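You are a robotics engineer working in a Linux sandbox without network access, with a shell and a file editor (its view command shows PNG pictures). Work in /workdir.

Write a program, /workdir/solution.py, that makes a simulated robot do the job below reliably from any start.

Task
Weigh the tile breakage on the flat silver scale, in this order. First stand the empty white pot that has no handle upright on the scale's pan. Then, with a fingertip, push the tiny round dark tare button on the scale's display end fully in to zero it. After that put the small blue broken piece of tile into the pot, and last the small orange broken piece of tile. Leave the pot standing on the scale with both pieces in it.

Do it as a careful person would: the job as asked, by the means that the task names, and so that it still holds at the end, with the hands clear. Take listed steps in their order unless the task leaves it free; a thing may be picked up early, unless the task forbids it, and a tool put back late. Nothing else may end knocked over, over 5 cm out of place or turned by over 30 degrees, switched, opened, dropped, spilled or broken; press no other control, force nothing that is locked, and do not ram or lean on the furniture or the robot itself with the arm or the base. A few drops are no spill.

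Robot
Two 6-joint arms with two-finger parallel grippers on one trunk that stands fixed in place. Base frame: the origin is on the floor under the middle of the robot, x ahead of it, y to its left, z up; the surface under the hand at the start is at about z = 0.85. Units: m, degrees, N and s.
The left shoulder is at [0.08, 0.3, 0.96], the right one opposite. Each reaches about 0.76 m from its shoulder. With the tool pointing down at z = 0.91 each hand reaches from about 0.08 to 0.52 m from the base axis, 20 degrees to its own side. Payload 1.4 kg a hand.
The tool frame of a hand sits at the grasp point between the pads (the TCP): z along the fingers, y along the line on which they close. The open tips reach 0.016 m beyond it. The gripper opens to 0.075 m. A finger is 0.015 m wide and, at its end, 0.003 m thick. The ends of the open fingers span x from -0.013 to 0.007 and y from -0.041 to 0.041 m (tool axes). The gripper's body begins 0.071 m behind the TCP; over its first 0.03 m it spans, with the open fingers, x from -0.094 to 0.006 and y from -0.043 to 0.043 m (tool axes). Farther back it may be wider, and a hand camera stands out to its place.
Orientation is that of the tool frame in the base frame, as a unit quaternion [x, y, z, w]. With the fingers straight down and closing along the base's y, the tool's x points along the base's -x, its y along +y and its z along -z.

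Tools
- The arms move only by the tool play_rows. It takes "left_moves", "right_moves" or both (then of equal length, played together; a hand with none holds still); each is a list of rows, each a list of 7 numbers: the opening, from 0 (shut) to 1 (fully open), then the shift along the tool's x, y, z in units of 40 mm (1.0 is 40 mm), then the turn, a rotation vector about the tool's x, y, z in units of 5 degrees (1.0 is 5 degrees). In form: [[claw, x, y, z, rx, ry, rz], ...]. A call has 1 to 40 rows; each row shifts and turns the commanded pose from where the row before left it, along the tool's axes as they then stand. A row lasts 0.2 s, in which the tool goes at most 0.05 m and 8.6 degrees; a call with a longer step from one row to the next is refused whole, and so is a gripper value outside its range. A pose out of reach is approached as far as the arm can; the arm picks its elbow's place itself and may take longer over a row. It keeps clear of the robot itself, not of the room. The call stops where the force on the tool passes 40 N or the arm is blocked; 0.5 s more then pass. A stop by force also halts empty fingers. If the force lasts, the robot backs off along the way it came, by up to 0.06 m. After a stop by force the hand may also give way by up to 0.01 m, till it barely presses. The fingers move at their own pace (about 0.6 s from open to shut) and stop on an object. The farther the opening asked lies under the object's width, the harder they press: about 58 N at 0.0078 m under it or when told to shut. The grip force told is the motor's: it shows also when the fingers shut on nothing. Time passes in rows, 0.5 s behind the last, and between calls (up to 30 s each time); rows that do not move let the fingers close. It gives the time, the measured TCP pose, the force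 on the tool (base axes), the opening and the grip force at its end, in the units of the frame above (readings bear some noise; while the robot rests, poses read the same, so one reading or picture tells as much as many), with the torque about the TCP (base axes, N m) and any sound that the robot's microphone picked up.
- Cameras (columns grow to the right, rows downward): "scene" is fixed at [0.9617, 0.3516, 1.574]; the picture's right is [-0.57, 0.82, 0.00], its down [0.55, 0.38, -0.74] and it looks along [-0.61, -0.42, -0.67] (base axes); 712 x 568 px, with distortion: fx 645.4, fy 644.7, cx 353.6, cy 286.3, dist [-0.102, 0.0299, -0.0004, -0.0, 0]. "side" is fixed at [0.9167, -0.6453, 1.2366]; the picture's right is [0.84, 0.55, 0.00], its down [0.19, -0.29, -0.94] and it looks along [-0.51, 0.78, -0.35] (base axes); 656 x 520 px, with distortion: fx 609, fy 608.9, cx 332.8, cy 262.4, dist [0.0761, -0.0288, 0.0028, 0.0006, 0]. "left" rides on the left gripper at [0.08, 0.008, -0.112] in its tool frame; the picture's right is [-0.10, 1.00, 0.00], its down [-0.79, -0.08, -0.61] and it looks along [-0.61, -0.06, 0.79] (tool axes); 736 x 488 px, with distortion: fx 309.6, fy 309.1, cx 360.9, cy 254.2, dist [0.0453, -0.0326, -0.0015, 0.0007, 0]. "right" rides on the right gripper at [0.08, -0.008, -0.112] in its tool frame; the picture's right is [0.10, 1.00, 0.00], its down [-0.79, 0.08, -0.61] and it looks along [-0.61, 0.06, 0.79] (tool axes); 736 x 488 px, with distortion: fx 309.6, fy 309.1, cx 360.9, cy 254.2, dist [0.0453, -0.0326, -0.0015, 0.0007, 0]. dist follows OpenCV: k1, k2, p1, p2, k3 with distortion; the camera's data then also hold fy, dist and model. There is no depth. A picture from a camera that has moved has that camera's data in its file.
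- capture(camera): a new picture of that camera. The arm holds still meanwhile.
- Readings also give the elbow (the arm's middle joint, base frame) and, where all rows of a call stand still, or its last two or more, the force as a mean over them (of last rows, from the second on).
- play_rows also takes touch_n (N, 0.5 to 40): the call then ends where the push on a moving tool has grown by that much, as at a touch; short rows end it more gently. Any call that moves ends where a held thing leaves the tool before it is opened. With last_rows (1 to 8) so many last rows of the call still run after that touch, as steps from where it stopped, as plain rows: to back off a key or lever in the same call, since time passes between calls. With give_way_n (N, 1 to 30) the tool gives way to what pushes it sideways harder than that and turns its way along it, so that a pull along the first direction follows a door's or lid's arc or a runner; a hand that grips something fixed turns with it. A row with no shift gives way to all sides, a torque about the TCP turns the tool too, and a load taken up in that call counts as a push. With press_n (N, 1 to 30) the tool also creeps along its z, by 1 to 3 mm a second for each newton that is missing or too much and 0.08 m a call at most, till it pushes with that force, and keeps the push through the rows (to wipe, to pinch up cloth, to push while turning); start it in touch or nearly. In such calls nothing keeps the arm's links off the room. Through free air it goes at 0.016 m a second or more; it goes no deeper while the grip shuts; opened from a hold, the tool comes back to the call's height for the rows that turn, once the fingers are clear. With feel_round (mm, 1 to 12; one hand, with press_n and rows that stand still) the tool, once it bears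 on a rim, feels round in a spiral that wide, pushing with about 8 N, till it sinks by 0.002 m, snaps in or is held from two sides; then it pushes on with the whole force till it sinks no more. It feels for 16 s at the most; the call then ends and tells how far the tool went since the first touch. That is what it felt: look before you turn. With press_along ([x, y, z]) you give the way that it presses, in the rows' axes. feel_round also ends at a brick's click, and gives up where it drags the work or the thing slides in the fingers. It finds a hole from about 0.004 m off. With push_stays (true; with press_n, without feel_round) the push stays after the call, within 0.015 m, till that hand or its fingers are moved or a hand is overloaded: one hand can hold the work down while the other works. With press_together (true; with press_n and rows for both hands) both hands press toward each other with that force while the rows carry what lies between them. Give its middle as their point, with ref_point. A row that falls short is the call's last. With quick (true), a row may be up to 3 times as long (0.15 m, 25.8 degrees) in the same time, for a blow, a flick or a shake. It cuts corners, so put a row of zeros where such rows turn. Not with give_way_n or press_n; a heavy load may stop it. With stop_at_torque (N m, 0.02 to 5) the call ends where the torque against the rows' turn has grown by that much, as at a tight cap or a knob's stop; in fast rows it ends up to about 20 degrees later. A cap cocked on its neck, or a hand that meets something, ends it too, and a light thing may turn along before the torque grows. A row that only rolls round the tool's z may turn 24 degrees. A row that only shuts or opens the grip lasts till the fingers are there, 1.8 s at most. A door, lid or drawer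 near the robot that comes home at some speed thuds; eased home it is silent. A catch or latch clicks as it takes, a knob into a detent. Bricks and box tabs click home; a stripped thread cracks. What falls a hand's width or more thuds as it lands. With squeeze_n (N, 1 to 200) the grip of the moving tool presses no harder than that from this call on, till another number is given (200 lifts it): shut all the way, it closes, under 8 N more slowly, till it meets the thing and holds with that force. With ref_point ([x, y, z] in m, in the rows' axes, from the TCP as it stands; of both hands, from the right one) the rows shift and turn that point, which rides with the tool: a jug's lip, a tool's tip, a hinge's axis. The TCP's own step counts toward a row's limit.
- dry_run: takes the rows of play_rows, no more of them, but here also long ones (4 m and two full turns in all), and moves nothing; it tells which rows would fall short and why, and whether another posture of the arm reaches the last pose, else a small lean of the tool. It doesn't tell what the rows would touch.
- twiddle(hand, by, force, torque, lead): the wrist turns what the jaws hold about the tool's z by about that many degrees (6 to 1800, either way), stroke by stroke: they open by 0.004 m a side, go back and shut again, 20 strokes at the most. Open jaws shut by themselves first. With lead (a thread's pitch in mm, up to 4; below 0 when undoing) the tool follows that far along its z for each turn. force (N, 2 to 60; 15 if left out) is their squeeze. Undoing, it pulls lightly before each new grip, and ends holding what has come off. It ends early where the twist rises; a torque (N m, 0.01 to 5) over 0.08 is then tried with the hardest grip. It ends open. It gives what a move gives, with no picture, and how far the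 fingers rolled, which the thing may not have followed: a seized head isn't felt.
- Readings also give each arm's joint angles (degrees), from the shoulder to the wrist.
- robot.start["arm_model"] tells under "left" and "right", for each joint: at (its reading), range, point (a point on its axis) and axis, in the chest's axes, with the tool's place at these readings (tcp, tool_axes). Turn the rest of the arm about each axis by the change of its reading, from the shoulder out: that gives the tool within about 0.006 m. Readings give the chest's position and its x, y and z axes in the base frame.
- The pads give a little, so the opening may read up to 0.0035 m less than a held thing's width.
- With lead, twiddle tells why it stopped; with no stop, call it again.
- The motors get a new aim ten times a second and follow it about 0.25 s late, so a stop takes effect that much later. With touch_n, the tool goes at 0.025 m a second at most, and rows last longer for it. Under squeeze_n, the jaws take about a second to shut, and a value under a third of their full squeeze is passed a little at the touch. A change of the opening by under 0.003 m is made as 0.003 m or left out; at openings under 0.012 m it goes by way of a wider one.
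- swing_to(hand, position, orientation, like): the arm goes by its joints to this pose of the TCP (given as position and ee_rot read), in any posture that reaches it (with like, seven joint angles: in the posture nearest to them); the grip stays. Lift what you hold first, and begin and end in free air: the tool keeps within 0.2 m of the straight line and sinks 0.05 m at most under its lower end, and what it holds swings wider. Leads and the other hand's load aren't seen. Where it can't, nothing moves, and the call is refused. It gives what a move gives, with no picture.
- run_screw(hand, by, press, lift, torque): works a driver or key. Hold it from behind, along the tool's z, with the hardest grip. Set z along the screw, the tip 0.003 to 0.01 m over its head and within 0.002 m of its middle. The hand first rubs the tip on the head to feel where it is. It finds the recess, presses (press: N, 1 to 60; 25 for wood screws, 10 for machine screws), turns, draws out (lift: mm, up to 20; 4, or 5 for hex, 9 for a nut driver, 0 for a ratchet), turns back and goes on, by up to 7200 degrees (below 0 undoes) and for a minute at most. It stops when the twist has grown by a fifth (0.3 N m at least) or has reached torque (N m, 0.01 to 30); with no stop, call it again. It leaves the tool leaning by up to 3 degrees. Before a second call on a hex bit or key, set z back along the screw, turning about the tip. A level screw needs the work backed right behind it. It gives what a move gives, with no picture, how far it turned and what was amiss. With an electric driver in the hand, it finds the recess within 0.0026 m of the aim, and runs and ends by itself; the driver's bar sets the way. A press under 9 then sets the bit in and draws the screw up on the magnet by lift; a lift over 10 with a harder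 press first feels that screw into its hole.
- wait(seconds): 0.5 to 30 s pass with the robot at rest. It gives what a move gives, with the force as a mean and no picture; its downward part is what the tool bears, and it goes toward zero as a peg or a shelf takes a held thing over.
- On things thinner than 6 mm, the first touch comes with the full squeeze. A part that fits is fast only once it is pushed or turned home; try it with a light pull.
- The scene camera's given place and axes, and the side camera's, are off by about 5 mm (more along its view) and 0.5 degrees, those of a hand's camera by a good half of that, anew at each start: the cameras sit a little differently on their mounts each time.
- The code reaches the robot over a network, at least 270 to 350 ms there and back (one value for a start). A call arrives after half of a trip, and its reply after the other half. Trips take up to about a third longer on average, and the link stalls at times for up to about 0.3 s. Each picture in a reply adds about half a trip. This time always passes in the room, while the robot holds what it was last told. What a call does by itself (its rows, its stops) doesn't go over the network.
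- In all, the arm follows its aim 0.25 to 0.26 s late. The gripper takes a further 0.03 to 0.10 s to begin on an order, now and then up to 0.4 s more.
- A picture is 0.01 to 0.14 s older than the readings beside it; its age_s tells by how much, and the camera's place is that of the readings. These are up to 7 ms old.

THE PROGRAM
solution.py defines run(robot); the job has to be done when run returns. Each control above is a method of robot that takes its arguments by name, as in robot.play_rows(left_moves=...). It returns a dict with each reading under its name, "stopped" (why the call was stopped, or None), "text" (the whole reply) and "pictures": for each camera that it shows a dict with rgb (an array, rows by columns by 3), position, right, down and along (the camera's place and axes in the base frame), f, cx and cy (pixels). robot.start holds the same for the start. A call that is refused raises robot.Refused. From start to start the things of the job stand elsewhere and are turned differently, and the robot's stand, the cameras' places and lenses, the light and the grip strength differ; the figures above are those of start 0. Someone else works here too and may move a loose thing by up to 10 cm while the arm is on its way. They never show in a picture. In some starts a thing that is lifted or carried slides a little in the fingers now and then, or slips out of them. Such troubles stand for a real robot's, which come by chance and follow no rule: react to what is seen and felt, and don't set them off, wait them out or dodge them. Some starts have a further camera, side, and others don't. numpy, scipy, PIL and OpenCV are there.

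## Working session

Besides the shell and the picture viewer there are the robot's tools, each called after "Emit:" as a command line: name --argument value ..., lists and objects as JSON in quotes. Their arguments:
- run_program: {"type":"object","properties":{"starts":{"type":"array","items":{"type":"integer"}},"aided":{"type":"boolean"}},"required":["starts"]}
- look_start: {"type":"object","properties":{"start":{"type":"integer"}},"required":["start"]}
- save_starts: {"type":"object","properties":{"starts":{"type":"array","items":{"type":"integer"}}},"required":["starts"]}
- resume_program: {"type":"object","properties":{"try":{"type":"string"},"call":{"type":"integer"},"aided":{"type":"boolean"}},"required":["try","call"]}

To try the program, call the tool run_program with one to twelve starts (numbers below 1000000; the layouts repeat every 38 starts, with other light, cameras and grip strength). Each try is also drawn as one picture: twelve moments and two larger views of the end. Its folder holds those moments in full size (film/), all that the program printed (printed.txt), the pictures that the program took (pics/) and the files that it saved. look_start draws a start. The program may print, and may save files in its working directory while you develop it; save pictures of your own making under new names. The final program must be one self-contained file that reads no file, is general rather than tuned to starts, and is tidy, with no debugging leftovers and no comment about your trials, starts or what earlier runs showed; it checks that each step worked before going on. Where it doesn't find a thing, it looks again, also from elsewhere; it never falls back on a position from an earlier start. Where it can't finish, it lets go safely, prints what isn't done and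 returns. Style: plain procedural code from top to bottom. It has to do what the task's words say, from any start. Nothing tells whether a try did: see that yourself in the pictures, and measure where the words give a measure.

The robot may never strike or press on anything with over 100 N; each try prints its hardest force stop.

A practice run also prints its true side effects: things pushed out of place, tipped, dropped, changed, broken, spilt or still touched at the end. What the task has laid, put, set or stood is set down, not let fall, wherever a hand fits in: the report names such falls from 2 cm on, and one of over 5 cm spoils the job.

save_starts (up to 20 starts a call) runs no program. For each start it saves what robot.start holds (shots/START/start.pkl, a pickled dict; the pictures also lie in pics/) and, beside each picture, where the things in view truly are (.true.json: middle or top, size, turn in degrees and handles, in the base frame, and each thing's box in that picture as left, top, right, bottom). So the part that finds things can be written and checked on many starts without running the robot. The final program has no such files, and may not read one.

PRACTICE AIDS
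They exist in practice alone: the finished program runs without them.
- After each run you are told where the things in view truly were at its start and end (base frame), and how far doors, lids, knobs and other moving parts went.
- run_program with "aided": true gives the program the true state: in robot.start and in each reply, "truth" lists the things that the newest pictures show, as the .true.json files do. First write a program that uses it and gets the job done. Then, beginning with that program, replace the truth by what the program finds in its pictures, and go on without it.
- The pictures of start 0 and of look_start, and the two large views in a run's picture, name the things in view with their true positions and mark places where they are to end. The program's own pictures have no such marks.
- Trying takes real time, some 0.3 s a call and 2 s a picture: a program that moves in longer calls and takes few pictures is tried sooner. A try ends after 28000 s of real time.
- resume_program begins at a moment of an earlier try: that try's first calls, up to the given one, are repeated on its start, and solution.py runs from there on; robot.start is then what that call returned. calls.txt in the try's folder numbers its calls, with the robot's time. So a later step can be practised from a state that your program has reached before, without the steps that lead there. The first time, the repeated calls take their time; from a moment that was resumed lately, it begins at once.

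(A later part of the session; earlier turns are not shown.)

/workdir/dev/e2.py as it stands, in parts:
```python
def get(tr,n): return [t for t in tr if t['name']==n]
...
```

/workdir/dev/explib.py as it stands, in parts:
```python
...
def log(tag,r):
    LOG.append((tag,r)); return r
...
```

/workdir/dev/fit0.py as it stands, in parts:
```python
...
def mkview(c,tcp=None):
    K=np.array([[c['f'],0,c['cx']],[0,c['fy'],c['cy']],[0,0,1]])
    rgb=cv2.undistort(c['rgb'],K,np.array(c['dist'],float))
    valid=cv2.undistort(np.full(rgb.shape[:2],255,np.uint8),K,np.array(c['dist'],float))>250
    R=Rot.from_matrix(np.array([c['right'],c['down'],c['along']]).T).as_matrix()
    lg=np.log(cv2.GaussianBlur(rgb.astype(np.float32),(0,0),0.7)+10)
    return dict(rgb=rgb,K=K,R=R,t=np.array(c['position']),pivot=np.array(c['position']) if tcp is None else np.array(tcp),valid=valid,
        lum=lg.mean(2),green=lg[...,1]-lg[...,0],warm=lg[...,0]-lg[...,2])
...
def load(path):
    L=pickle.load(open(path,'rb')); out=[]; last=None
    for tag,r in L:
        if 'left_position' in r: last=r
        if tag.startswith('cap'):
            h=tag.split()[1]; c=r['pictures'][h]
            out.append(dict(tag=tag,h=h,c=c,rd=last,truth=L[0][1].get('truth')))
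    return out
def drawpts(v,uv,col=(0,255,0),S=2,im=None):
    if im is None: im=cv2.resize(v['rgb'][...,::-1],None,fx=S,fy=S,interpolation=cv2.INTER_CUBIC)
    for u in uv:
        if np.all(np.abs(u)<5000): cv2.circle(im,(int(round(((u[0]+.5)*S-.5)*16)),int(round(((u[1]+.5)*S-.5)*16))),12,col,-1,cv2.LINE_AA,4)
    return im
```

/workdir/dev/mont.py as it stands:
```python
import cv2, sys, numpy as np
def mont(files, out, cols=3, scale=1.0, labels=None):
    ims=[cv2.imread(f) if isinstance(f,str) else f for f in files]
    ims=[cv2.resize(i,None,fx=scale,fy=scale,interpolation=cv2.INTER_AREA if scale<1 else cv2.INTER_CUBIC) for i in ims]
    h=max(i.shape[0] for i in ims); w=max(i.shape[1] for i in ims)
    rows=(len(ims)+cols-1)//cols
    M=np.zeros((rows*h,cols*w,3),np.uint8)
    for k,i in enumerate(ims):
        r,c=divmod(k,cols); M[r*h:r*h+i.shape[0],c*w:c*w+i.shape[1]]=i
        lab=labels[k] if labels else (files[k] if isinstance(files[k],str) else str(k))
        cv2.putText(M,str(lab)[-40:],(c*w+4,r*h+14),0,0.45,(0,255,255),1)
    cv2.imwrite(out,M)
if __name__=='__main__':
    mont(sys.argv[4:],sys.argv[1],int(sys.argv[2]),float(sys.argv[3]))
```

View /workdir/dev/m1.png

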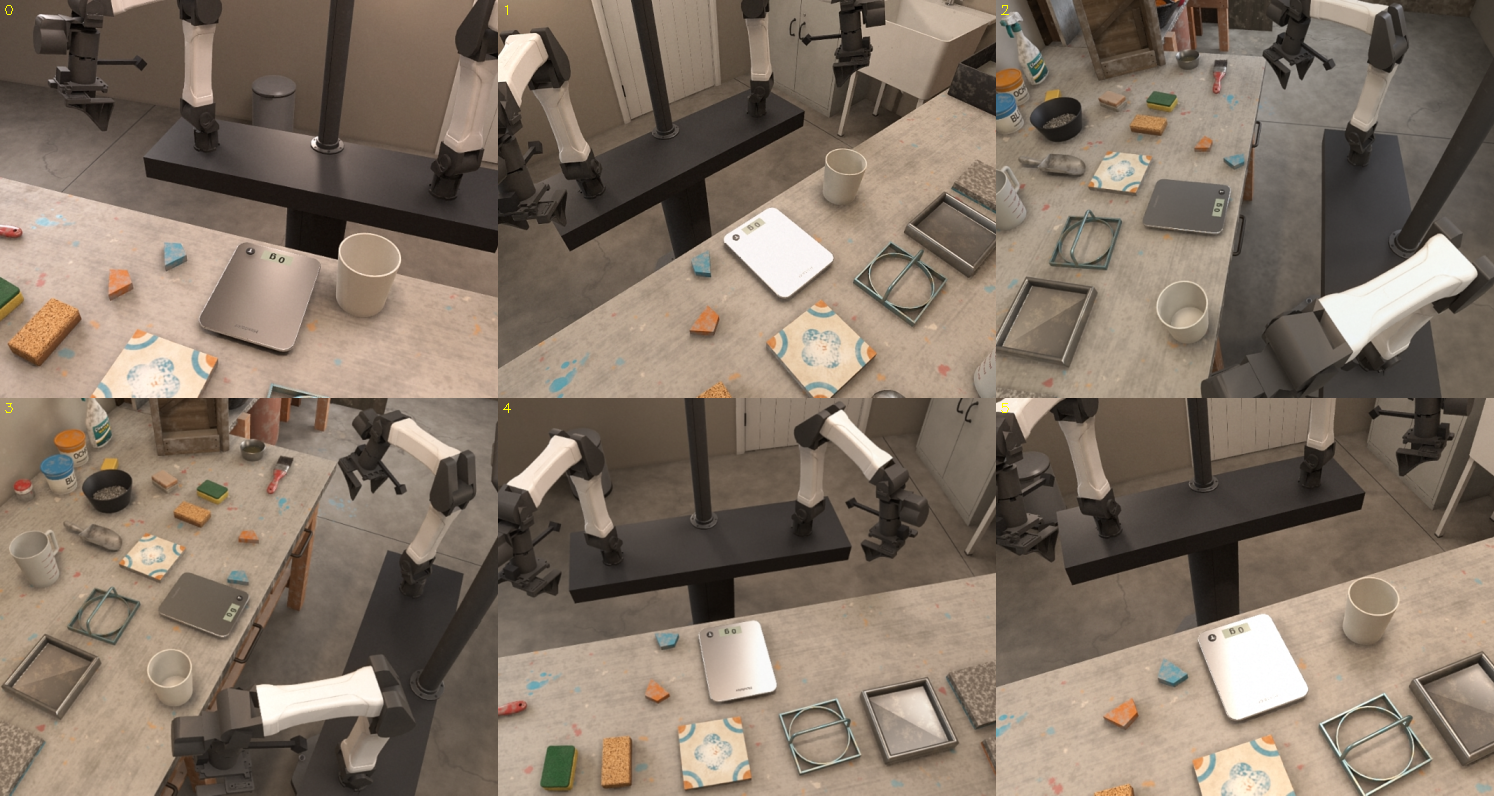

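View /workdir/dev/m2.png

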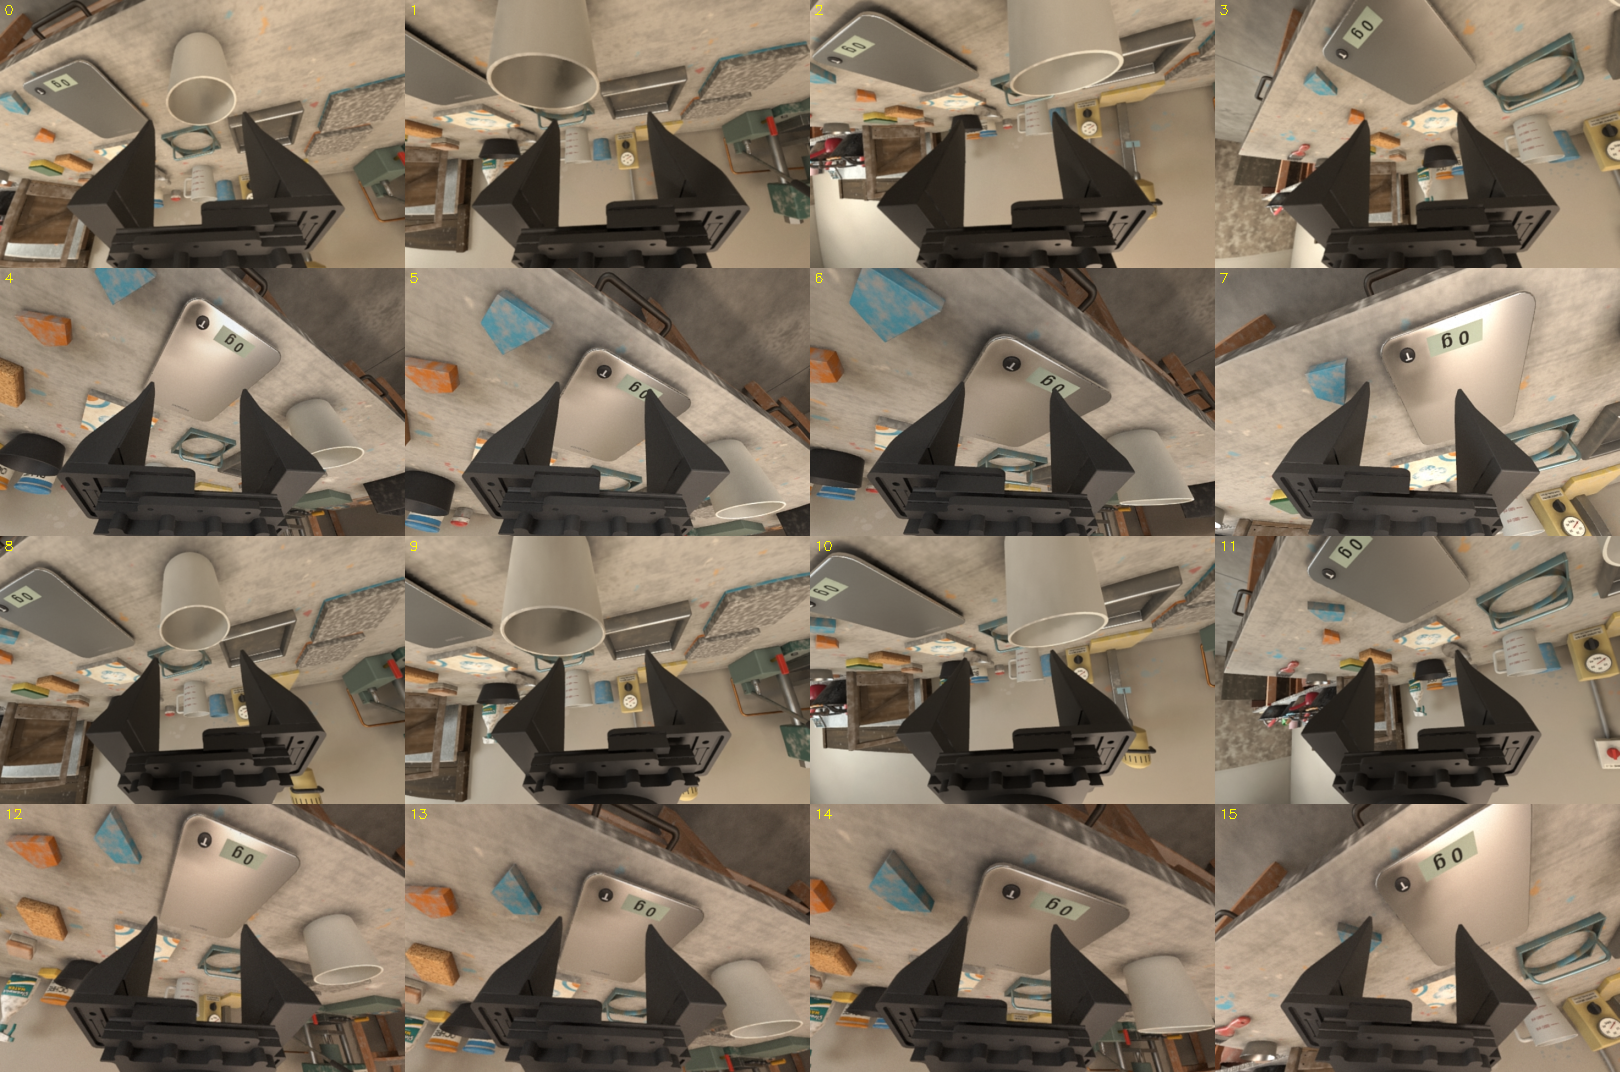

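```bash
cd /workdir; cat > dev/t2.py <<'E'
import sys; sys.path.insert(0,'/workdir/dev')
from fit0 import *
from mont import mont
ims=[]
D=load('runs/004_start6/log.pkl')
for i,h in ((2,'left'),(14,'right')):
    d=D[i]; p=np.array(d['rd'][h+'_position']);R=Rot.from_quat(d['rd'][h+'_ee_rot']).as_matrix()
    v=mkview(d['c'],p)
    v['rgb']=(255*(v['rgb']/255.)**0.55).astype(np.uint8)
    im=drawpts(v,[],S=3)
    ims.append(im[3*180:3*420,3*80:3*650])
mont(ims,'dev/m1.png',1,0.85)
E
python3 dev/t2.py
```

```text
(no output)
```

View /workdir/dev/m1.png

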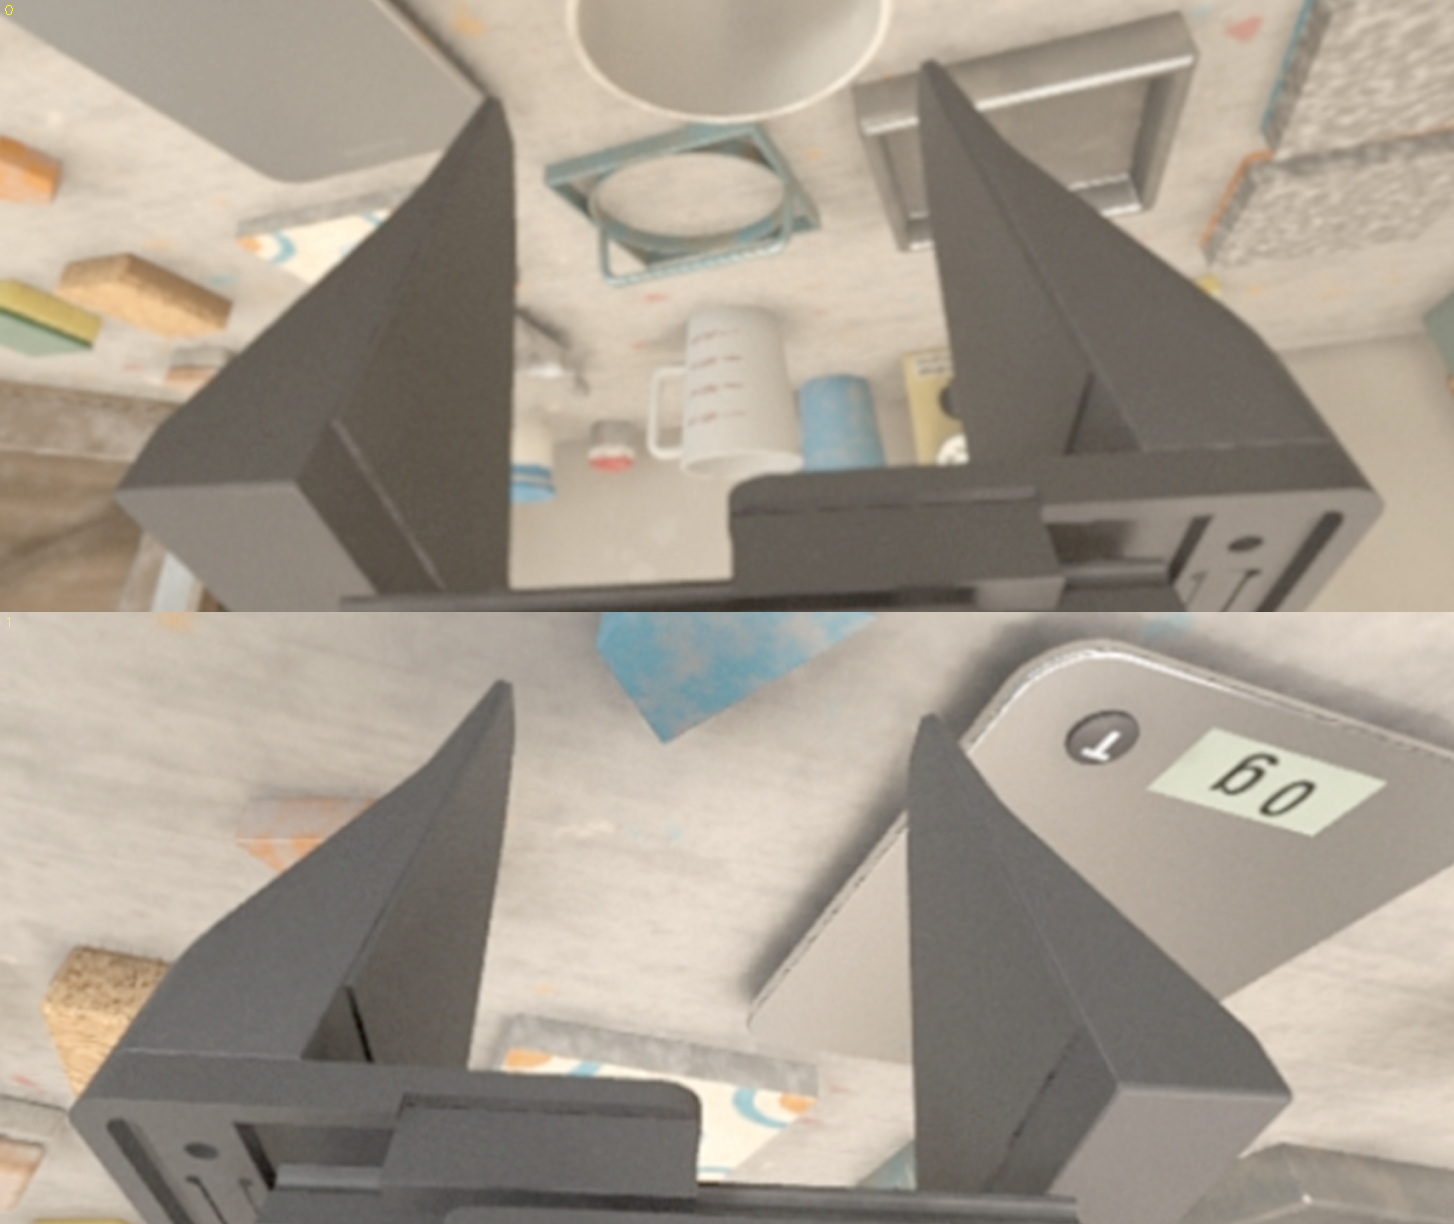

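```bash
cd /workdir; cat > dev/vis.py <<'E'
import numpy as np, cv2, pickle
from scipy.spatial.transform import Rotation as Rot
from scipy.optimize import least_squares
UP=np.array([0,0,1.])
KINDS={'edge':(10,0,0),'ridge':(14,0,0),'bright':(12,0,0),'dark':(-5,0,0),'green':(0,25,0),'blue':(0,0,-5),'orange':(0,0,5)}
def unit(v): return v/(np.linalg.norm(v,axis=-1,keepdims=True)+1e-12)
def spin(a): return Rot.from_rotvec(a*UP).as_matrix()
def mkview(c,tcp=None):
    K=np.array([[c['f'],0,c['cx']],[0,c['fy'],c['cy']],[0,0,1]])
    d=np.array(c['dist'],float)
    rgb=cv2.undistort(c['rgb'],K,d)
    valid=cv2.undistort(np.full(rgb.shape[:2],255,np.uint8),K,d)>250
    valid=cv2.erode(valid.astype(np.uint8),np.ones((7,7),np.uint8),borderValue=0)
    R=Rot.from_matrix(np.array([c['right'],c['down'],c['along']]).T).as_matrix()
    lg=np.log(cv2.GaussianBlur(rgb.astype(np.float32),(0,0),0.7)+15)
    f=np.dstack([lg.mean(2),lg[...,1]-0.6*lg[...,0]-0.4*lg[...,2],lg[...,0]-lg[...,2],valid]).astype(np.float32)
    return dict(rgb=rgb,K=K,R=R,t=np.array(c['position']),pivot=np.array(c['position']) if tcp is None else np.array(tcp),f=f)
def eye(v,w):
    W=Rot.from_rotvec(w).as_matrix()
    return W@v['R'],v['pivot']+W@(v['t']-v['pivot'])
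def pj(v,th,P,shifts=None):
    R,t=eye(v,th[4:]); X=(P@spin(th[3]).T+th[:3]-t)@R@v['K'].T
    if shifts is not None: X=X[None]+(shifts@R@v['K'].T)[:,None]
    return X[...,:2]/np.maximum(X[...,2:],1e-3)
def samp(im,uv):
    uv=np.clip(uv,-9,9999).astype(np.float32)
    return cv2.remap(im,uv,None,cv2.INTER_LINEAR)
def curve(kind,corners,inside,step,wt=1.0):
    out=[]
    c=np.array(corners,float)
    for a,b in zip(c[:-1],c[1:]):
        n=max(1,round(np.linalg.norm(b-a)/step))
        for s in (np.arange(n)+0.5)/n: out.append((kind,a+s*(b-a),b-a,inside,wt))
    return out
def arc(cx,cy,z,r,a0,a1,n):
    a=np.linspace(a0,a1,n+1); r=r/np.cos((a1-a0)/n/2)
    return np.c_[cx+r*np.cos(a),cy+r*np.sin(a),np.full(n+1,z)]
def pack(v,th,model):
    R,t=eye(v,th[4:]); e=(t-th[:3])@spin(th[3])
    items=model(e)
    kind=np.array([i[0] for i in items]); P,T,C,W=(np.array([i[k] for i in items],float) for k in (1,2,3,4))
    uv=pj(v,th,P); n=unit(pj(v,th,P+1e-4*unit(T))-uv)[:,::-1]*[1,-1]
    n*=np.where(np.sum(n*(uv-pj(v,th,C)),1)<0,-1,1)[:,None]
    return dict(kind=kind,P=P,n=n,uv=uv,W=W,gain=np.array([KINDS[k] for k in kind],np.float32))
def response(v,m,uv,w):
    a,o,b=(samp(v['f'],uv+s*w*m['n']) for s in (-1,0,1))
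    r=np.sum((a-b)[...,:3]*m['gain'],-1)
    r=np.where(m['kind']=='edge',np.abs(r),r)
    r=np.where(m['kind']=='ridge',(o-np.maximum(a,b))[...,0]*m['gain'][:,0]*0.5+(o-(a+b)/2)[...,0]*m['gain'][:,0]*0.5,r)
    ok=np.minimum(a[...,3],b[...,3])>0.99
    return np.where(ok,np.maximum(r,0),0),ok
def scores(v,th,model,shifts,w):
    m=pack(v,th,model); r,ok=response(v,m,pj(v,th,m['P'],shifts),w)
    return (np.where(ok,np.minimum(r,1),0.25)*m['W']).sum(1)/m['W'].sum()
def measure(v,m,rad,w=1.2):
    wd=np.where(m['kind']=='ridge',v.get('rw',2.0),w)[:,None]
    s=np.arange(-2*rad,2*rad+0.01,0.5)
    r,ok=response(v,m,m['uv']+s[:,None,None]*m['n'],wd)
    peak=(r[1:-1]>=r[:-2])&(r[1:-1]>r[2:])&ok[:-2]&ok[2:]
    val=peak*np.minimum(r[1:-1],np.sqrt(r[1:-1]))*np.exp(-0.5*(s[1:-1,None]/rad)**2)
    k=val.argmax(0)+1; i=np.arange(len(k))
    a,b,c=r[k-1,i],r[k,i],r[k+1,i]
    off=s[k]+0.25*np.clip((c-a)/np.maximum(2*b-a-c,1e-6),-1,1)
    return off,np.minimum(b,1)*(val.max(0)>0),ok[len(s)//2]
def refine(v,th,model,prior,sig,rads=(5,3,2,1.5)):
    th=np.array(th,float)
    for rad in rads:
        m=pack(v,th,model); off,st,ok=measure(v,m,rad); tg=m['uv']+off[:,None]*m['n']
        for it in range(4):
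            uv=pj(v,th,m['P']); e=np.sum((tg-uv)*m['n'],1)
            Jm=np.stack([np.sum((pj(v,th+1e-5*d,m['P'])-uv)*m['n'],1)/1e-5 for d in np.eye(7)],1)
            w=m['W']*st/(1+(e/(0.5*rad))**2)
            Hh=Jm.T@(w[:,None]*Jm)+np.diag(1/sig**2)
            th=th+np.linalg.solve(Hh,Jm.T@(w*e)+(prior-th)/sig**2)
    m=pack(v,th,model); off,st,ok=measure(v,m,1.5)
    q=np.sum(m['W']*st*np.exp(-0.5*(off/1.2)**2))/max(np.sum(m['W']*ok),0.6*m['W'].sum())
    return th,q,dict(m=m,off=off,st=st,cov=np.linalg.inv(Hh))
def grid(half,step,zs=(0,)):
    a=np.arange(-half,half+1e-9,step)
    return np.array(np.meshgrid(a,a,zs)).reshape(3,-1).T
def overlay(v,th,model,S=2,crop=True,pad=25):
    m=pack(v,th,model); off,st,ok=measure(v,m,1.5)
    im=cv2.resize(v['rgb'][...,::-1],None,fx=S,fy=S,interpolation=cv2.INTER_CUBIC)
    for u,o,s,k in zip(m['uv'],off,st,ok):
        if np.all(np.abs(u)<3000): cv2.circle(im,(int(round(((u[0]+.5)*S-.5)*16)),int(round(((u[1]+.5)*S-.5)*16))),14,(255,0,255) if not k else (0,255,0) if abs(o)<1.2 and s>0.3 else (0,0,255),-1,cv2.LINE_AA,4)
    if crop:
        lo=np.clip(m['uv'].min(0)-pad,0,[700,450]).astype(int)*S;hi=np.clip(m['uv'].max(0)+pad,30,2000).astype(int)*S
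        im=im[lo[1]:hi[1],lo[0]:hi[0]]
    return im
def fitto(im,w,h):
    s=min(w/im.shape[1],h/im.shape[0]); return cv2.resize(im,None,fx=s,fy=s,interpolation=cv2.INTER_AREA)
def load(path):
    L=pickle.load(open(path,'rb')); out=[]; last=None
    for tag,r in L:
        if 'left_position' in r: last=r
        if tag.startswith('cap'):
            h=tag.split()[1]; c=r['pictures'][h]
            out.append(dict(tag=tag,h=h,c=c,rd=last,truth=L[0][1].get('truth'),start=L[0][1]))
    return out
def toolpose(rd,h): return np.array(rd[h+'_position']),Rot.from_quat(rd[h+'_ee_rot']).as_matrix()
def bundle(items,model_of,shape,sig_shape,rounds=(4,3,2,1.5,1.5)):
    """items: dict(v,th,prior,sig); model_of(shape,item)->model"""
    shape=np.array(shape,float); s0=shape.copy()
    for rad in rounds:
      for it in range(2):
        A=np.diag(1/sig_shape**2); b=(s0-shape)/sig_shape**2
        for I in items:
            v=I['v']; I['th'],I['q'],inf=refine(v,I['th'],model_of(shape,I),I['prior'],I['sig'],(rad,)); th=I['th']
            m=pack(v,th,model_of(shape,I)); off,st,ok=measure(v,m,rad)
            Js=[]
            for d in np.eye(len(shape)):
                m2=pack(v,th,model_of(shape+1e-7*d,I))
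                Js.append(np.sum((m2['uv']-m['uv'])*m['n'],1)/1e-7 if len(m2['uv'])==len(m['uv']) else np.zeros(len(off)))
            Js=np.array(Js).T
            Jm=np.stack([np.sum((pj(v,th+1e-5*d,m['P'])-m['uv'])*m['n'],1)/1e-5 for d in np.eye(7)],1)
            w=m['W']*st/(1+(off/(0.5*rad))**2)
            Hp=Jm.T@(w[:,None]*Jm)+np.diag(1/I['sig']**2); Hs=Js.T@(w[:,None]*Jm); gp=Jm.T@(w*off)+(I['prior']-th)/I['sig']**2
            A+=Js.T@(w[:,None]*Js)-Hs@np.linalg.solve(Hp,Hs.T); b+=Js.T@(w*off)-Hs@np.linalg.solve(Hp,gp)
        shape=shape+np.linalg.solve(A,b)
      print(rad,np.round(shape*1000,2),'q',np.round(np.median([I['q'] for I in items]),3))
    print('sd',np.round(np.sqrt(np.diag(np.linalg.inv(A)))*1000,2))
    return shape
E
cat > dev/calfing.py <<'E'
import sys; sys.path.insert(0,'/workdir/dev')
from vis import *
from mont import mont
def fing(shape,gap):
    tz,tw,ky,kz,by,fx,gx,hx=shape
    def model(e):
        out=[]
        for s in (-1,1):
            pts=np.array([[0.005,by,-0.042],[0.005,ky,kz],[0.005,tw,tz],[0.005,0,tz],[fx,0,0.013],[gx,0,-0.01],[hx,0,-0.035]])
            pts[:,1]=s*(pts[:,1]+gap/2)
            c=[0.0,s*(gap/2+0.003),-0.015]
            out+=curve('dark',pts[:3],c,0.004)+curve('dark',pts[2:4],c,0.01,3)+curve('dark',pts[3:],c,0.004)
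        return out
    return model
def toolview(c,rd,h):
    v=mkview(c); p,R=toolpose(rd,h)
    v['R']=R.T@v['R']; v['t']=R.T@(v['t']-p); v['pivot']=v['t']
    return v
if __name__=='__main__':
    shape=np.array([0.017,0.002,0.008,-0.01,0.023,-0.006,-0.02,-0.045])
    items=[]
    for s in range(38):
        st=pickle.load(open(f'shots/{s}/start.pkl','rb'))
        for h in ('left','right'):
            v=toolview(st['pictures'][h],st,h); gap=st[h+'_finger_gap']; v['f'][...,0]*=1.5
            G=grid(0.008,0.001,np.arange(-0.008,0.0081,0.001)); sc=scores(v,np.zeros(7),fing(shape,gap),G,2.5)
            th=np.zeros(7); th[:3]=G[sc.argmax()]
            items.append(dict(v=v,th=th,prior=np.zeros(7),sig=np.array([.003,.003,.003,1e-6,.005,.005,.005]),gap=gap,h=h,s=s))
    shape=bundle(items,lambda sh,I:fing(sh,I['gap']),shape,np.full(8,0.01))
    for h in ('left','right'):
        T=np.array([I['th'] for I in items if I['h']==h and I['q']>0.5])*1000
        print(h,len(T),T.mean(0).round(2),T.std(0).round(2),np.abs(T).max(0).round(1))
    print(np.round(sorted(I['q'] for I in items),2))
    mont([overlay(I['v'],I['th'],fing(shape,I['gap']),2) for I in items[:4]],'dev/m1.png',2,1)
E
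time python3 dev/calfing.py
```

```text
4 [ 13.06   2.53   7.33 -13.62  19.1   -7.23 -24.67 -39.81] q 0.96
3 [ 12.93   2.51   7.3  -13.79  19.02  -7.07 -24.63 -39.82] q 0.97
2 [ 13.04   2.52   7.31 -13.68  19.09  -7.07 -24.63 -39.84] q 0.969
1.5 [ 13.16   2.55   7.32 -13.54  19.16  -7.1  -24.63 -39.9 ] q 0.968
1.5 [ 13.18   2.55   7.32 -13.51  19.17  -7.11 -24.63 -39.92] q 0.968
sd [0.24 0.06 0.08 0.31 0.14 0.18 0.14 0.17]
left 37 [ 2.03 -0.18  2.93 -0.   -0.64 -1.29  0.67] [2.53 1.69 2.58 0.   1.98 2.03 1.5 ] [7.1 4.2 8.5 0.  5.4 5.6 3.8]
right 38 [ 1.34 -0.17  0.89  0.   -0.77  0.1  -0.85] [2.34 1.77 2.3  0.   2.37 1.64 1.68] [6.8 3.2 6.4 0.  6.9 4.9 3.7]
[0.03 0.76 0.76 0.8  0.8  0.82 0.82 0.82 0.84 0.86 0.86 0.86 0.86 0.89
 0.89 0.9  0.91 0.91 0.92 0.94 0.94 0.95 0.95 0.95 0.95 0.96 0.96 0.96
 0.96 0.96 0.96 0.96 0.97 0.97 0.97 0.97 0.97 0.97 0.97 0.97 0.97 0.97
 0.97 0.97 0.97 0.97 0.97 0.97 0.97 0.97 0.97 0.97 0.98 0.98 0.98 0.98
 0.98 0.98 0.98 0.98 0.98 0.98 0.98 0.98 0.98 0.98 0.98 0.98 0.98 0.98
 0.98 0.98 0.98 0.98 0.98 0.99]
real	0m9.483s
user	0m9.137s
sys	0m1.010s
```

View /workdir/dev/m1.png

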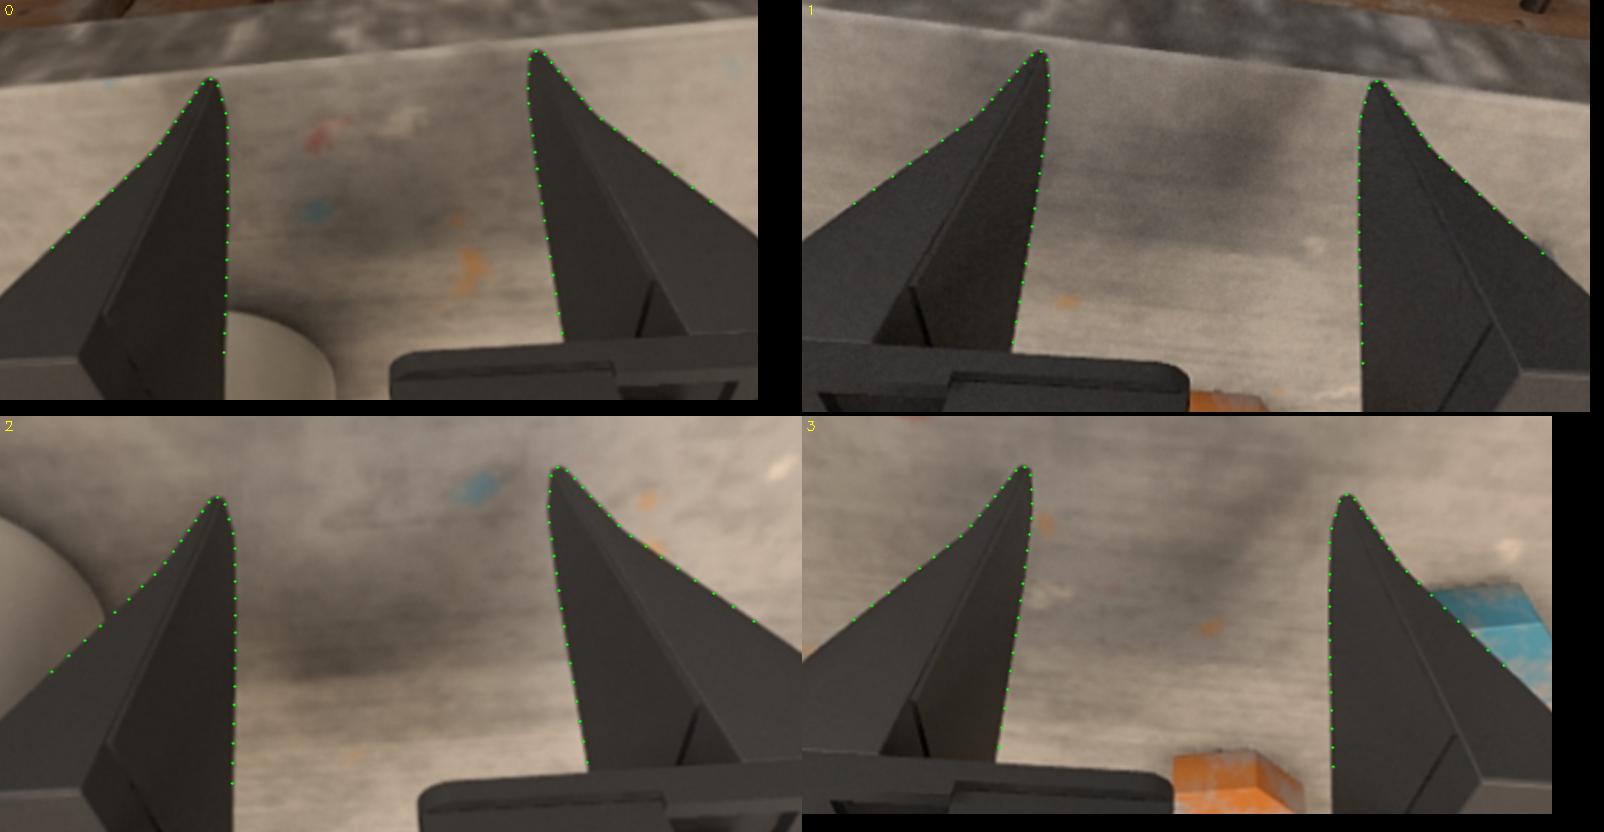

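```bash
cd /workdir; cat >> dev/vis.py <<'E'
FINGER=np.array([[6.7,19.2,-40.1],[6.7,7.3,-11.6],[6.7,2.5,15.1],[6.7,0,15.1],[-5.4,0,14.9],[-22.9,0,-8.1],[-38.2,0,-33.1]])/1000
def fingers(gap):
    def model(e):
        out=[]
        for s in (-1,1):
            pts=(FINGER+[0,gap/2,0])*[1,s,1]; c=pts.mean(0)
            out+=curve('dark',pts[:3],c,0.004)+curve('dark',pts[2:4],c,0.01,3)+curve('dark',pts[3:],c,0.004)
        return out
    return model
def mount(c,rd,h):
    v=mkview(c); p,R=toolpose(rd,h)
    v['R']=R.T@v['R']; v['t']=R.T@(v['t']-p); v['pivot']=v['t']; v['f'][...,0]*=1.5
    G=grid(0.009,0.001,np.arange(-0.009,0.0091,0.001)); m=fingers(rd[h+'_finger_gap'])
    th=np.zeros(7); th[:3]=G[scores(v,th,m,G,2.5).argmax()]
    th,q,_=refine(v,th,m,np.zeros(7),np.array([.003,.003,.003,1e-6,.003,.003,.003]))
    Rc,t=eye(v,th[4:]); return Rc,t-th[:3],q,v['R'],v['t']
def handview(c,rd,h,mt):
    p,R=toolpose(rd,h); v=mkview(c,p)
    v['R']=v['R']@mt[3].T@mt[0]; v['t']=v['t']+R@(mt[1]-mt[4]); g=rd[h+'_finger_gap']/2
    mask=np.zeros(v['f'].shape[:2],np.uint8)
    for s in (-1,1):
        for part in (FINGER[1:6],np.r_[FINGER[[1,5]],[[0.007,0.024,-0.045],[0.007,0.025,-0.066],[-0.06,0,-0.066],[-0.06,0.025,-0.066]]],np.array([[0.007,0,-0.056],[0.007,-g,-0.056],[-0.09,0,-0.066],[-0.09,-g,-0.066],[0.03,0.01,-0.09],[0.03,-g,-0.09]])):
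            cv2.fillConvexPoly(mask,cv2.convexHull(np.int32(np.round(pj(v,np.zeros(7),((part+[0,g,0])*[1,s,1])@R.T+p)))),1)
    v['f'][...,3]*=1-cv2.dilate(mask,np.ones((7,7),np.uint8)); v['tool']=(p,R)
    return v
def allviews(paths):
    out=[]
    for path in paths:
        D=load(path); mt={}
        for d in D:
            h=d['h']
            if h in ('left','right'):
                if h not in mt: mt[h]=mount(d['c'],d['rd'],h)
                d['v']=handview(d['c'],d['rd'],h,mt[h])
            else: d['v']=mkview(d['c'])
            d['path']=path; out.append(d)
    return out
def tget(d,n): return [t for t in d['truth'] if t['name']==n]
def seek(v,th,model,half,step,zs,w,prior,sig,n=3,yaws=(0,)):
    G=grid(half,step,zs); c=[]
    for y in yaws:
        t0=th+[0,0,0,y,0,0,0]; sc=scores(v,t0,model,G,w)
        c+=[(sc[k],t0+np.r_[G[k],0,0,0,0]) for k in np.argsort(-sc)[:n]]
    c.sort(key=lambda x:-x[0])
    return max((refine(v,t,model,prior,sig) for s,t in c[:n]),key=lambda r:r[1])
E
cat > dev/calscale.py <<'E'
import sys; sys.path.insert(0,'/workdir/dev')
from vis import *
from mont import mont
def scale(sh):
    br,bz,dx0,dx1,dw,cr,oz,bx,by=sh
    def model(e):
        out=curve('dark',arc(bx,by,bz,br,0,2*np.pi,16),[bx,by,0],1,1.5)
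        out+=curve('green',[[dx0,-dw,0],[dx0,dw,0],[dx1,dw,0],[dx1,-dw,0],[dx0,-dw,0]],[(dx0+dx1)/2,0,0],0.005)
        pts=np.vstack([arc(sx*(0.11-cr),sy*(0.085-cr),oz,cr,k*np.pi/2,(k+1)*np.pi/2,3) for k,(sx,sy) in enumerate(((1,1),(-1,1),(-1,-1),(1,-1)))])
        return out+curve('edge',np.r_[pts,pts[:1]],[0,0,0],0.012,0.4)
    return model
if __name__=='__main__':
    sh=np.array([0.009,0.002,-0.098,-0.074,0.03,0.02,-0.001,-0.086,-0.055])
    V=allviews([f'runs/004_start{s}/log.pkl' for s in (1,6,12,15,20,31)])
    items=[]
    for d in V:
        if 'scale' in d['tag'] or 'park' in d['tag']:
            c=tget(d,'kitchen scale')[0]['centre']; th=np.array([c[0],c[1],0.868,0,0,0,0]); hand='tool' in d['v']
            sig=np.array([.03,.03,.015,1e-4,.08,.08,.08] if hand else [.02,.02,.006,.02,.002,.002,.002])
            t,q,_=seek(d['v'],th,scale(sh),0.024,0.003,(-0.012,-0.006,0,0.006,0.012),3,th,sig,6,(-.06,0,.06))
            items.append(dict(v=d['v'],th=t,prior=th,sig=sig,d=d,q=q))
    print(np.round([I['q'] for I in items],2))
    good=[I for I in items if I['q']>0.45]
    sh=bundle(good,lambda s,I:scale(s),sh,np.array([.003]*7+[.0003,.0003]),(2,1.5,1.5))
    for I in items:
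        if 'tool' in I['v']:
            d=I['d'];h=d['h'];p,R=I['v']['tool']
            print(d['path'][9:16],h[0],round(I['q'],2),'true-read mm',np.round((I['prior']-I['th'])[:3]*1000,1),'w(tool)',np.round(np.degrees(R.T@I['th'][4:]),1),np.round(np.array(d['rd'][h+'_joint angles'])[[0,1,3,4,5,6]]).astype(int))
    mont([fitto(overlay(I['v'],I['th'],scale(sh),2),480,400) for I in items[10:22]],'dev/m1.png',4,1)
E
time python3 dev/calscale.py
```

```text
[0.86 0.82 0.81 0.75 0.75 0.89 0.84 0.85 0.81 0.85 0.75 0.63 0.72 0.67
 0.78 0.85 0.83 0.84 0.8  0.83 0.79 0.69 0.76 0.72 0.77 0.84 0.82 0.81
 0.77 0.81 0.73 0.8  0.79 0.72 0.81 0.81 0.79 0.79 0.82 0.76 0.9  0.83
 0.83 0.79 0.68 0.85 0.82 0.8  0.72 0.83 0.74 0.77 0.75 0.73 0.79 0.81
 0.76 0.79 0.77 0.81]
2 [  9.13   0.45 -98.87 -74.49  30.31  18.79  -2.28 -86.41 -55.34] q 0.825
1.5 [  9.16   0.15 -99.19 -74.75  30.34  18.47  -2.32 -86.63 -55.31] q 0.84
1.5 [ 9.170e+00  4.000e-02 -9.945e+01 -7.497e+01  3.034e+01  1.823e+01
 -2.280e+00 -8.684e+01 -5.528e+01] q 0.845
sd [0.03 0.1  0.08 0.09 0.05 0.28 0.12 0.09 0.07]
start1/ l 0.86 true-read mm [-3.7 -1.6  4.6] w(tool) [-0.9 -1.7 -1.5] [34 26 58 75 90  0]
start1/ l 0.84 true-read mm [-5.6 -3.7  4. ] w(tool) [-1.2 -2.  -0.9] [ 34  -4 104  35  90   0]
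start1/ r 0.83 true-read mm [-2.1  5.1  8.7] w(tool) [ 3.2 -0.7 -0.1] [35 38 44 87 90  0]
start1/ r 0.94 true-read mm [-1.4  3.4  1.6] w(tool) [ 2.7 -1.8 -0.3] [35 30 73 68 90  0]
start1/ r 0.82 true-read mm [3.3 2.  1.2] w(tool) [-0.  -0.9 -0. ] [ 35   9 100  42  90   0]
start1/ r 0.86 true-read mm [-0.5  2.7  1.8] w(tool) [ 1.1 -1.5 -0.4] [36 24 88 47 90  0]
start1/ r 0.85 true-read mm [-2.2  3.9  3. ] w(tool) [ 0.8 -2.9 -0.7] [31 31 72 67 89 45]
start1/ r 0.9 true-read mm [-2.8  3.8  4.3] w(tool) [ 2.8  0.9 -0.5] [ 40  32  71  68  90 -45]
start6/ l 0.79 true-read mm [  5.6   0.4 -11.2] w(tool) [ 3.3 -1.9  2.4] [35 34 48 67 90  0]
start6/ l 0.75 true-read mm [ 8.1  1.6 -5.6] w(tool) [ 3.6 -0.7  2.1] [35 11 88 36 90  0]
start6/ r 0.84 true-read mm [-3.7 -0.5  6.9] w(tool) [ 1.2  1.9 -0.2] [26 39 44 83 90  0]
start6/ r 0.93 true-read mm [-1.7 -3.6  0.7] w(tool) [-0.1  1.2 -0.2] [26 35 66 69 90  0]
start6/ r 0.91 true-read mm [-1.4 -3.3 -2.2] w(tool) [-0.6  1.1 -0.5] [26 13 95 42 90  0]
start6/ r 0.89 true-read mm [-1.3 -3.1 -0.7] w(tool) [-0.4  1.1 -0.4] [26 28 83 48 90  0]
start6/ r 0.79 true-read mm [-2.9 -2.2  1.3] w(tool) [ 1.   1.1 -0.7] [22 35 65 70 90 45]
start6/ r 0.91 true-read mm [-2.  -1.8 -0.4] w(tool) [-0.9  0.9 -0.5] [ 31  37  64  70  91 -45]
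start12 l 0.8 true-read mm [11.1 -7.5  8. ] w(tool) [-0.3  0.6 -0.1] [35 34 49 67 90  0]
start12 l 0.76 true-read mm [ 5.8 -0.5  7.9] w(tool) [ 0.5 -2.1 -0.5] [35 11 88 36 90  0]
start12 r 0.82 true-read mm [-5.1 -1.   4.8] w(tool) [2.9 2.3 5.7] [26 39 43 83 90  0]
start12 r 0.91 true-read mm [-3.6 -4.7  1. ] w(tool) [1.8 2.  5.9] [26 36 64 70 90  0]
start12 r 0.9 true-read mm [-2.5 -4.7 -4.7] w(tool) [0.9 1.8 5.5] [26 13 95 42 90  0]
start12 r 0.89 true-read mm [-3.1 -3.9 -2.3] w(tool) [1.1 1.8 5.4] [26 28 83 48 90  0]
start12 r 0.78 true-read mm [-0.9 -0.4  0.6] w(tool) [2.9 0.2 5.2] [22 36 64 70 89 45]
start12 r 0.89 true-read mm [-2.8 -7.6 -0.1] w(tool) [-0.5  2.6  5.3] [ 30  37  63  71  91 -46]
start15 l 0.84 true-read mm [-0.2  7.4 -4.8] w(tool) [-1.5  3.3 -0.3] [28 37 45 66 90  0]
start15 l 0.82 true-read mm [ 1.7  5.6 -9.3] w(tool) [-1.3  3.2  0.2] [28 15 83 37 90  0]
start15 r 0.89 true-read mm [-5.2  1.3  4.7] w(tool) [-0.9 -2.   1.9] [29 40 44 67 90  0]
start15 r 0.9 true-read mm [-3.2  2.6  1.6] w(tool) [-1.1 -2.2  2. ] [29 48 43 73 90  0]
start15 r 0.86 true-read mm [-4.   2.1  2.8] w(tool) [-1.1 -2.2  1.9] [29 28 74 48 90  0]
start15 r 0.8 true-read mm [-0.5  2.   0.8] w(tool) [-2.4 -0.6  2.2] [29 47 52 61 90  0]
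start15 r 0.86 true-read mm [-4.9  4.2  6.1] w(tool) [-1.6 -1.1  1.7] [25 42 58 59 88 46]
start15 r 0.85 true-read mm [-4.7  1.5  0.7] w(tool) [ 0.7 -2.2  1.9] [ 33  42  57  60  91 -46]
start20 l 0.88 true-read mm [-0.2  5.1  0.4] w(tool) [-2.7  1.3  1.3] [34 23 77 59 90  0]
start20 l 0.85 true-read mm [ 1.7  1.5 -5.4] w(tool) [-2.4  1.   1.8] [ 34  -3 119  20  90   0]
start20 r 0.74 true-read mm [-0.2 -1.4  6.4] w(tool) [ 1.8  1.5 -1.1] [35 38 44 87 90  0]
start20 r 0.94 true-read mm [ 0.8 -4.2  0.9] w(tool) [ 0.8  0.9 -1.2] [35 31 71 68 90  0]
start20 r 0.85 true-read mm [ 0.6 -3.3 -4.6] w(tool) [ 0.3  0.3 -1.6] [ 35   9 100  42  90   0]
start20 r 0.89 true-read mm [ 0.6 -3.8 -2. ] w(tool) [ 0.4  0.5 -1.5] [35 24 89 46 90  0]
start20 r 0.73 true-read mm [-0.2 -2.   0.7] w(tool) [ 1.2 -0.3 -0.9] [31 31 72 67 90 45]
start20 r 0.91 true-read mm [ 0.6 -4.8  0.4] w(tool) [-0.3  1.4 -1.5] [ 40  32  71  68  91 -45]
start31 l 0.8 true-read mm [-2.2 -5.8 -8.4] w(tool) [-3.6  1.   1.4] [36 41 42 55 90  0]
start31 l 0.81 true-read mm [-0.7  0.1 -6. ] w(tool) [-2.7  1.5  1.2] [36 28 66 42 90  0]
start31 r 0.83 true-read mm [-4.3  2.2  7.7] w(tool) [ 2.1 -0.7  2.4] [18 38 46 75 90  0]
start31 r 0.86 true-read mm [-3.1  1.1  4.3] w(tool) [ 1.5 -1.   2.6] [18 43 51 76 90  0]
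start31 r 0.84 true-read mm [-4.5  0.   4.3] w(tool) [ 1.2 -0.9  2.5] [18 19 88 44 90  0]
start31 r 0.88 true-read mm [-2.8 -0.1  2.9] w(tool) [ 0.9 -1.   2.4] [18 35 72 53 90  0]
start31 r 0.77 true-read mm [-2.2  3.   3.5] w(tool) [ 0.6 -1.5  2.1] [14 41 55 72 90 46]
start31 r 0.91 true-read mm [-2.8  0.5  2.8] w(tool) [ 1.3 -0.2  2.2] [ 22  42  55  71  91 -45]
real	0m13.754s
user	0m13.733s
sys	0m1.258s
```

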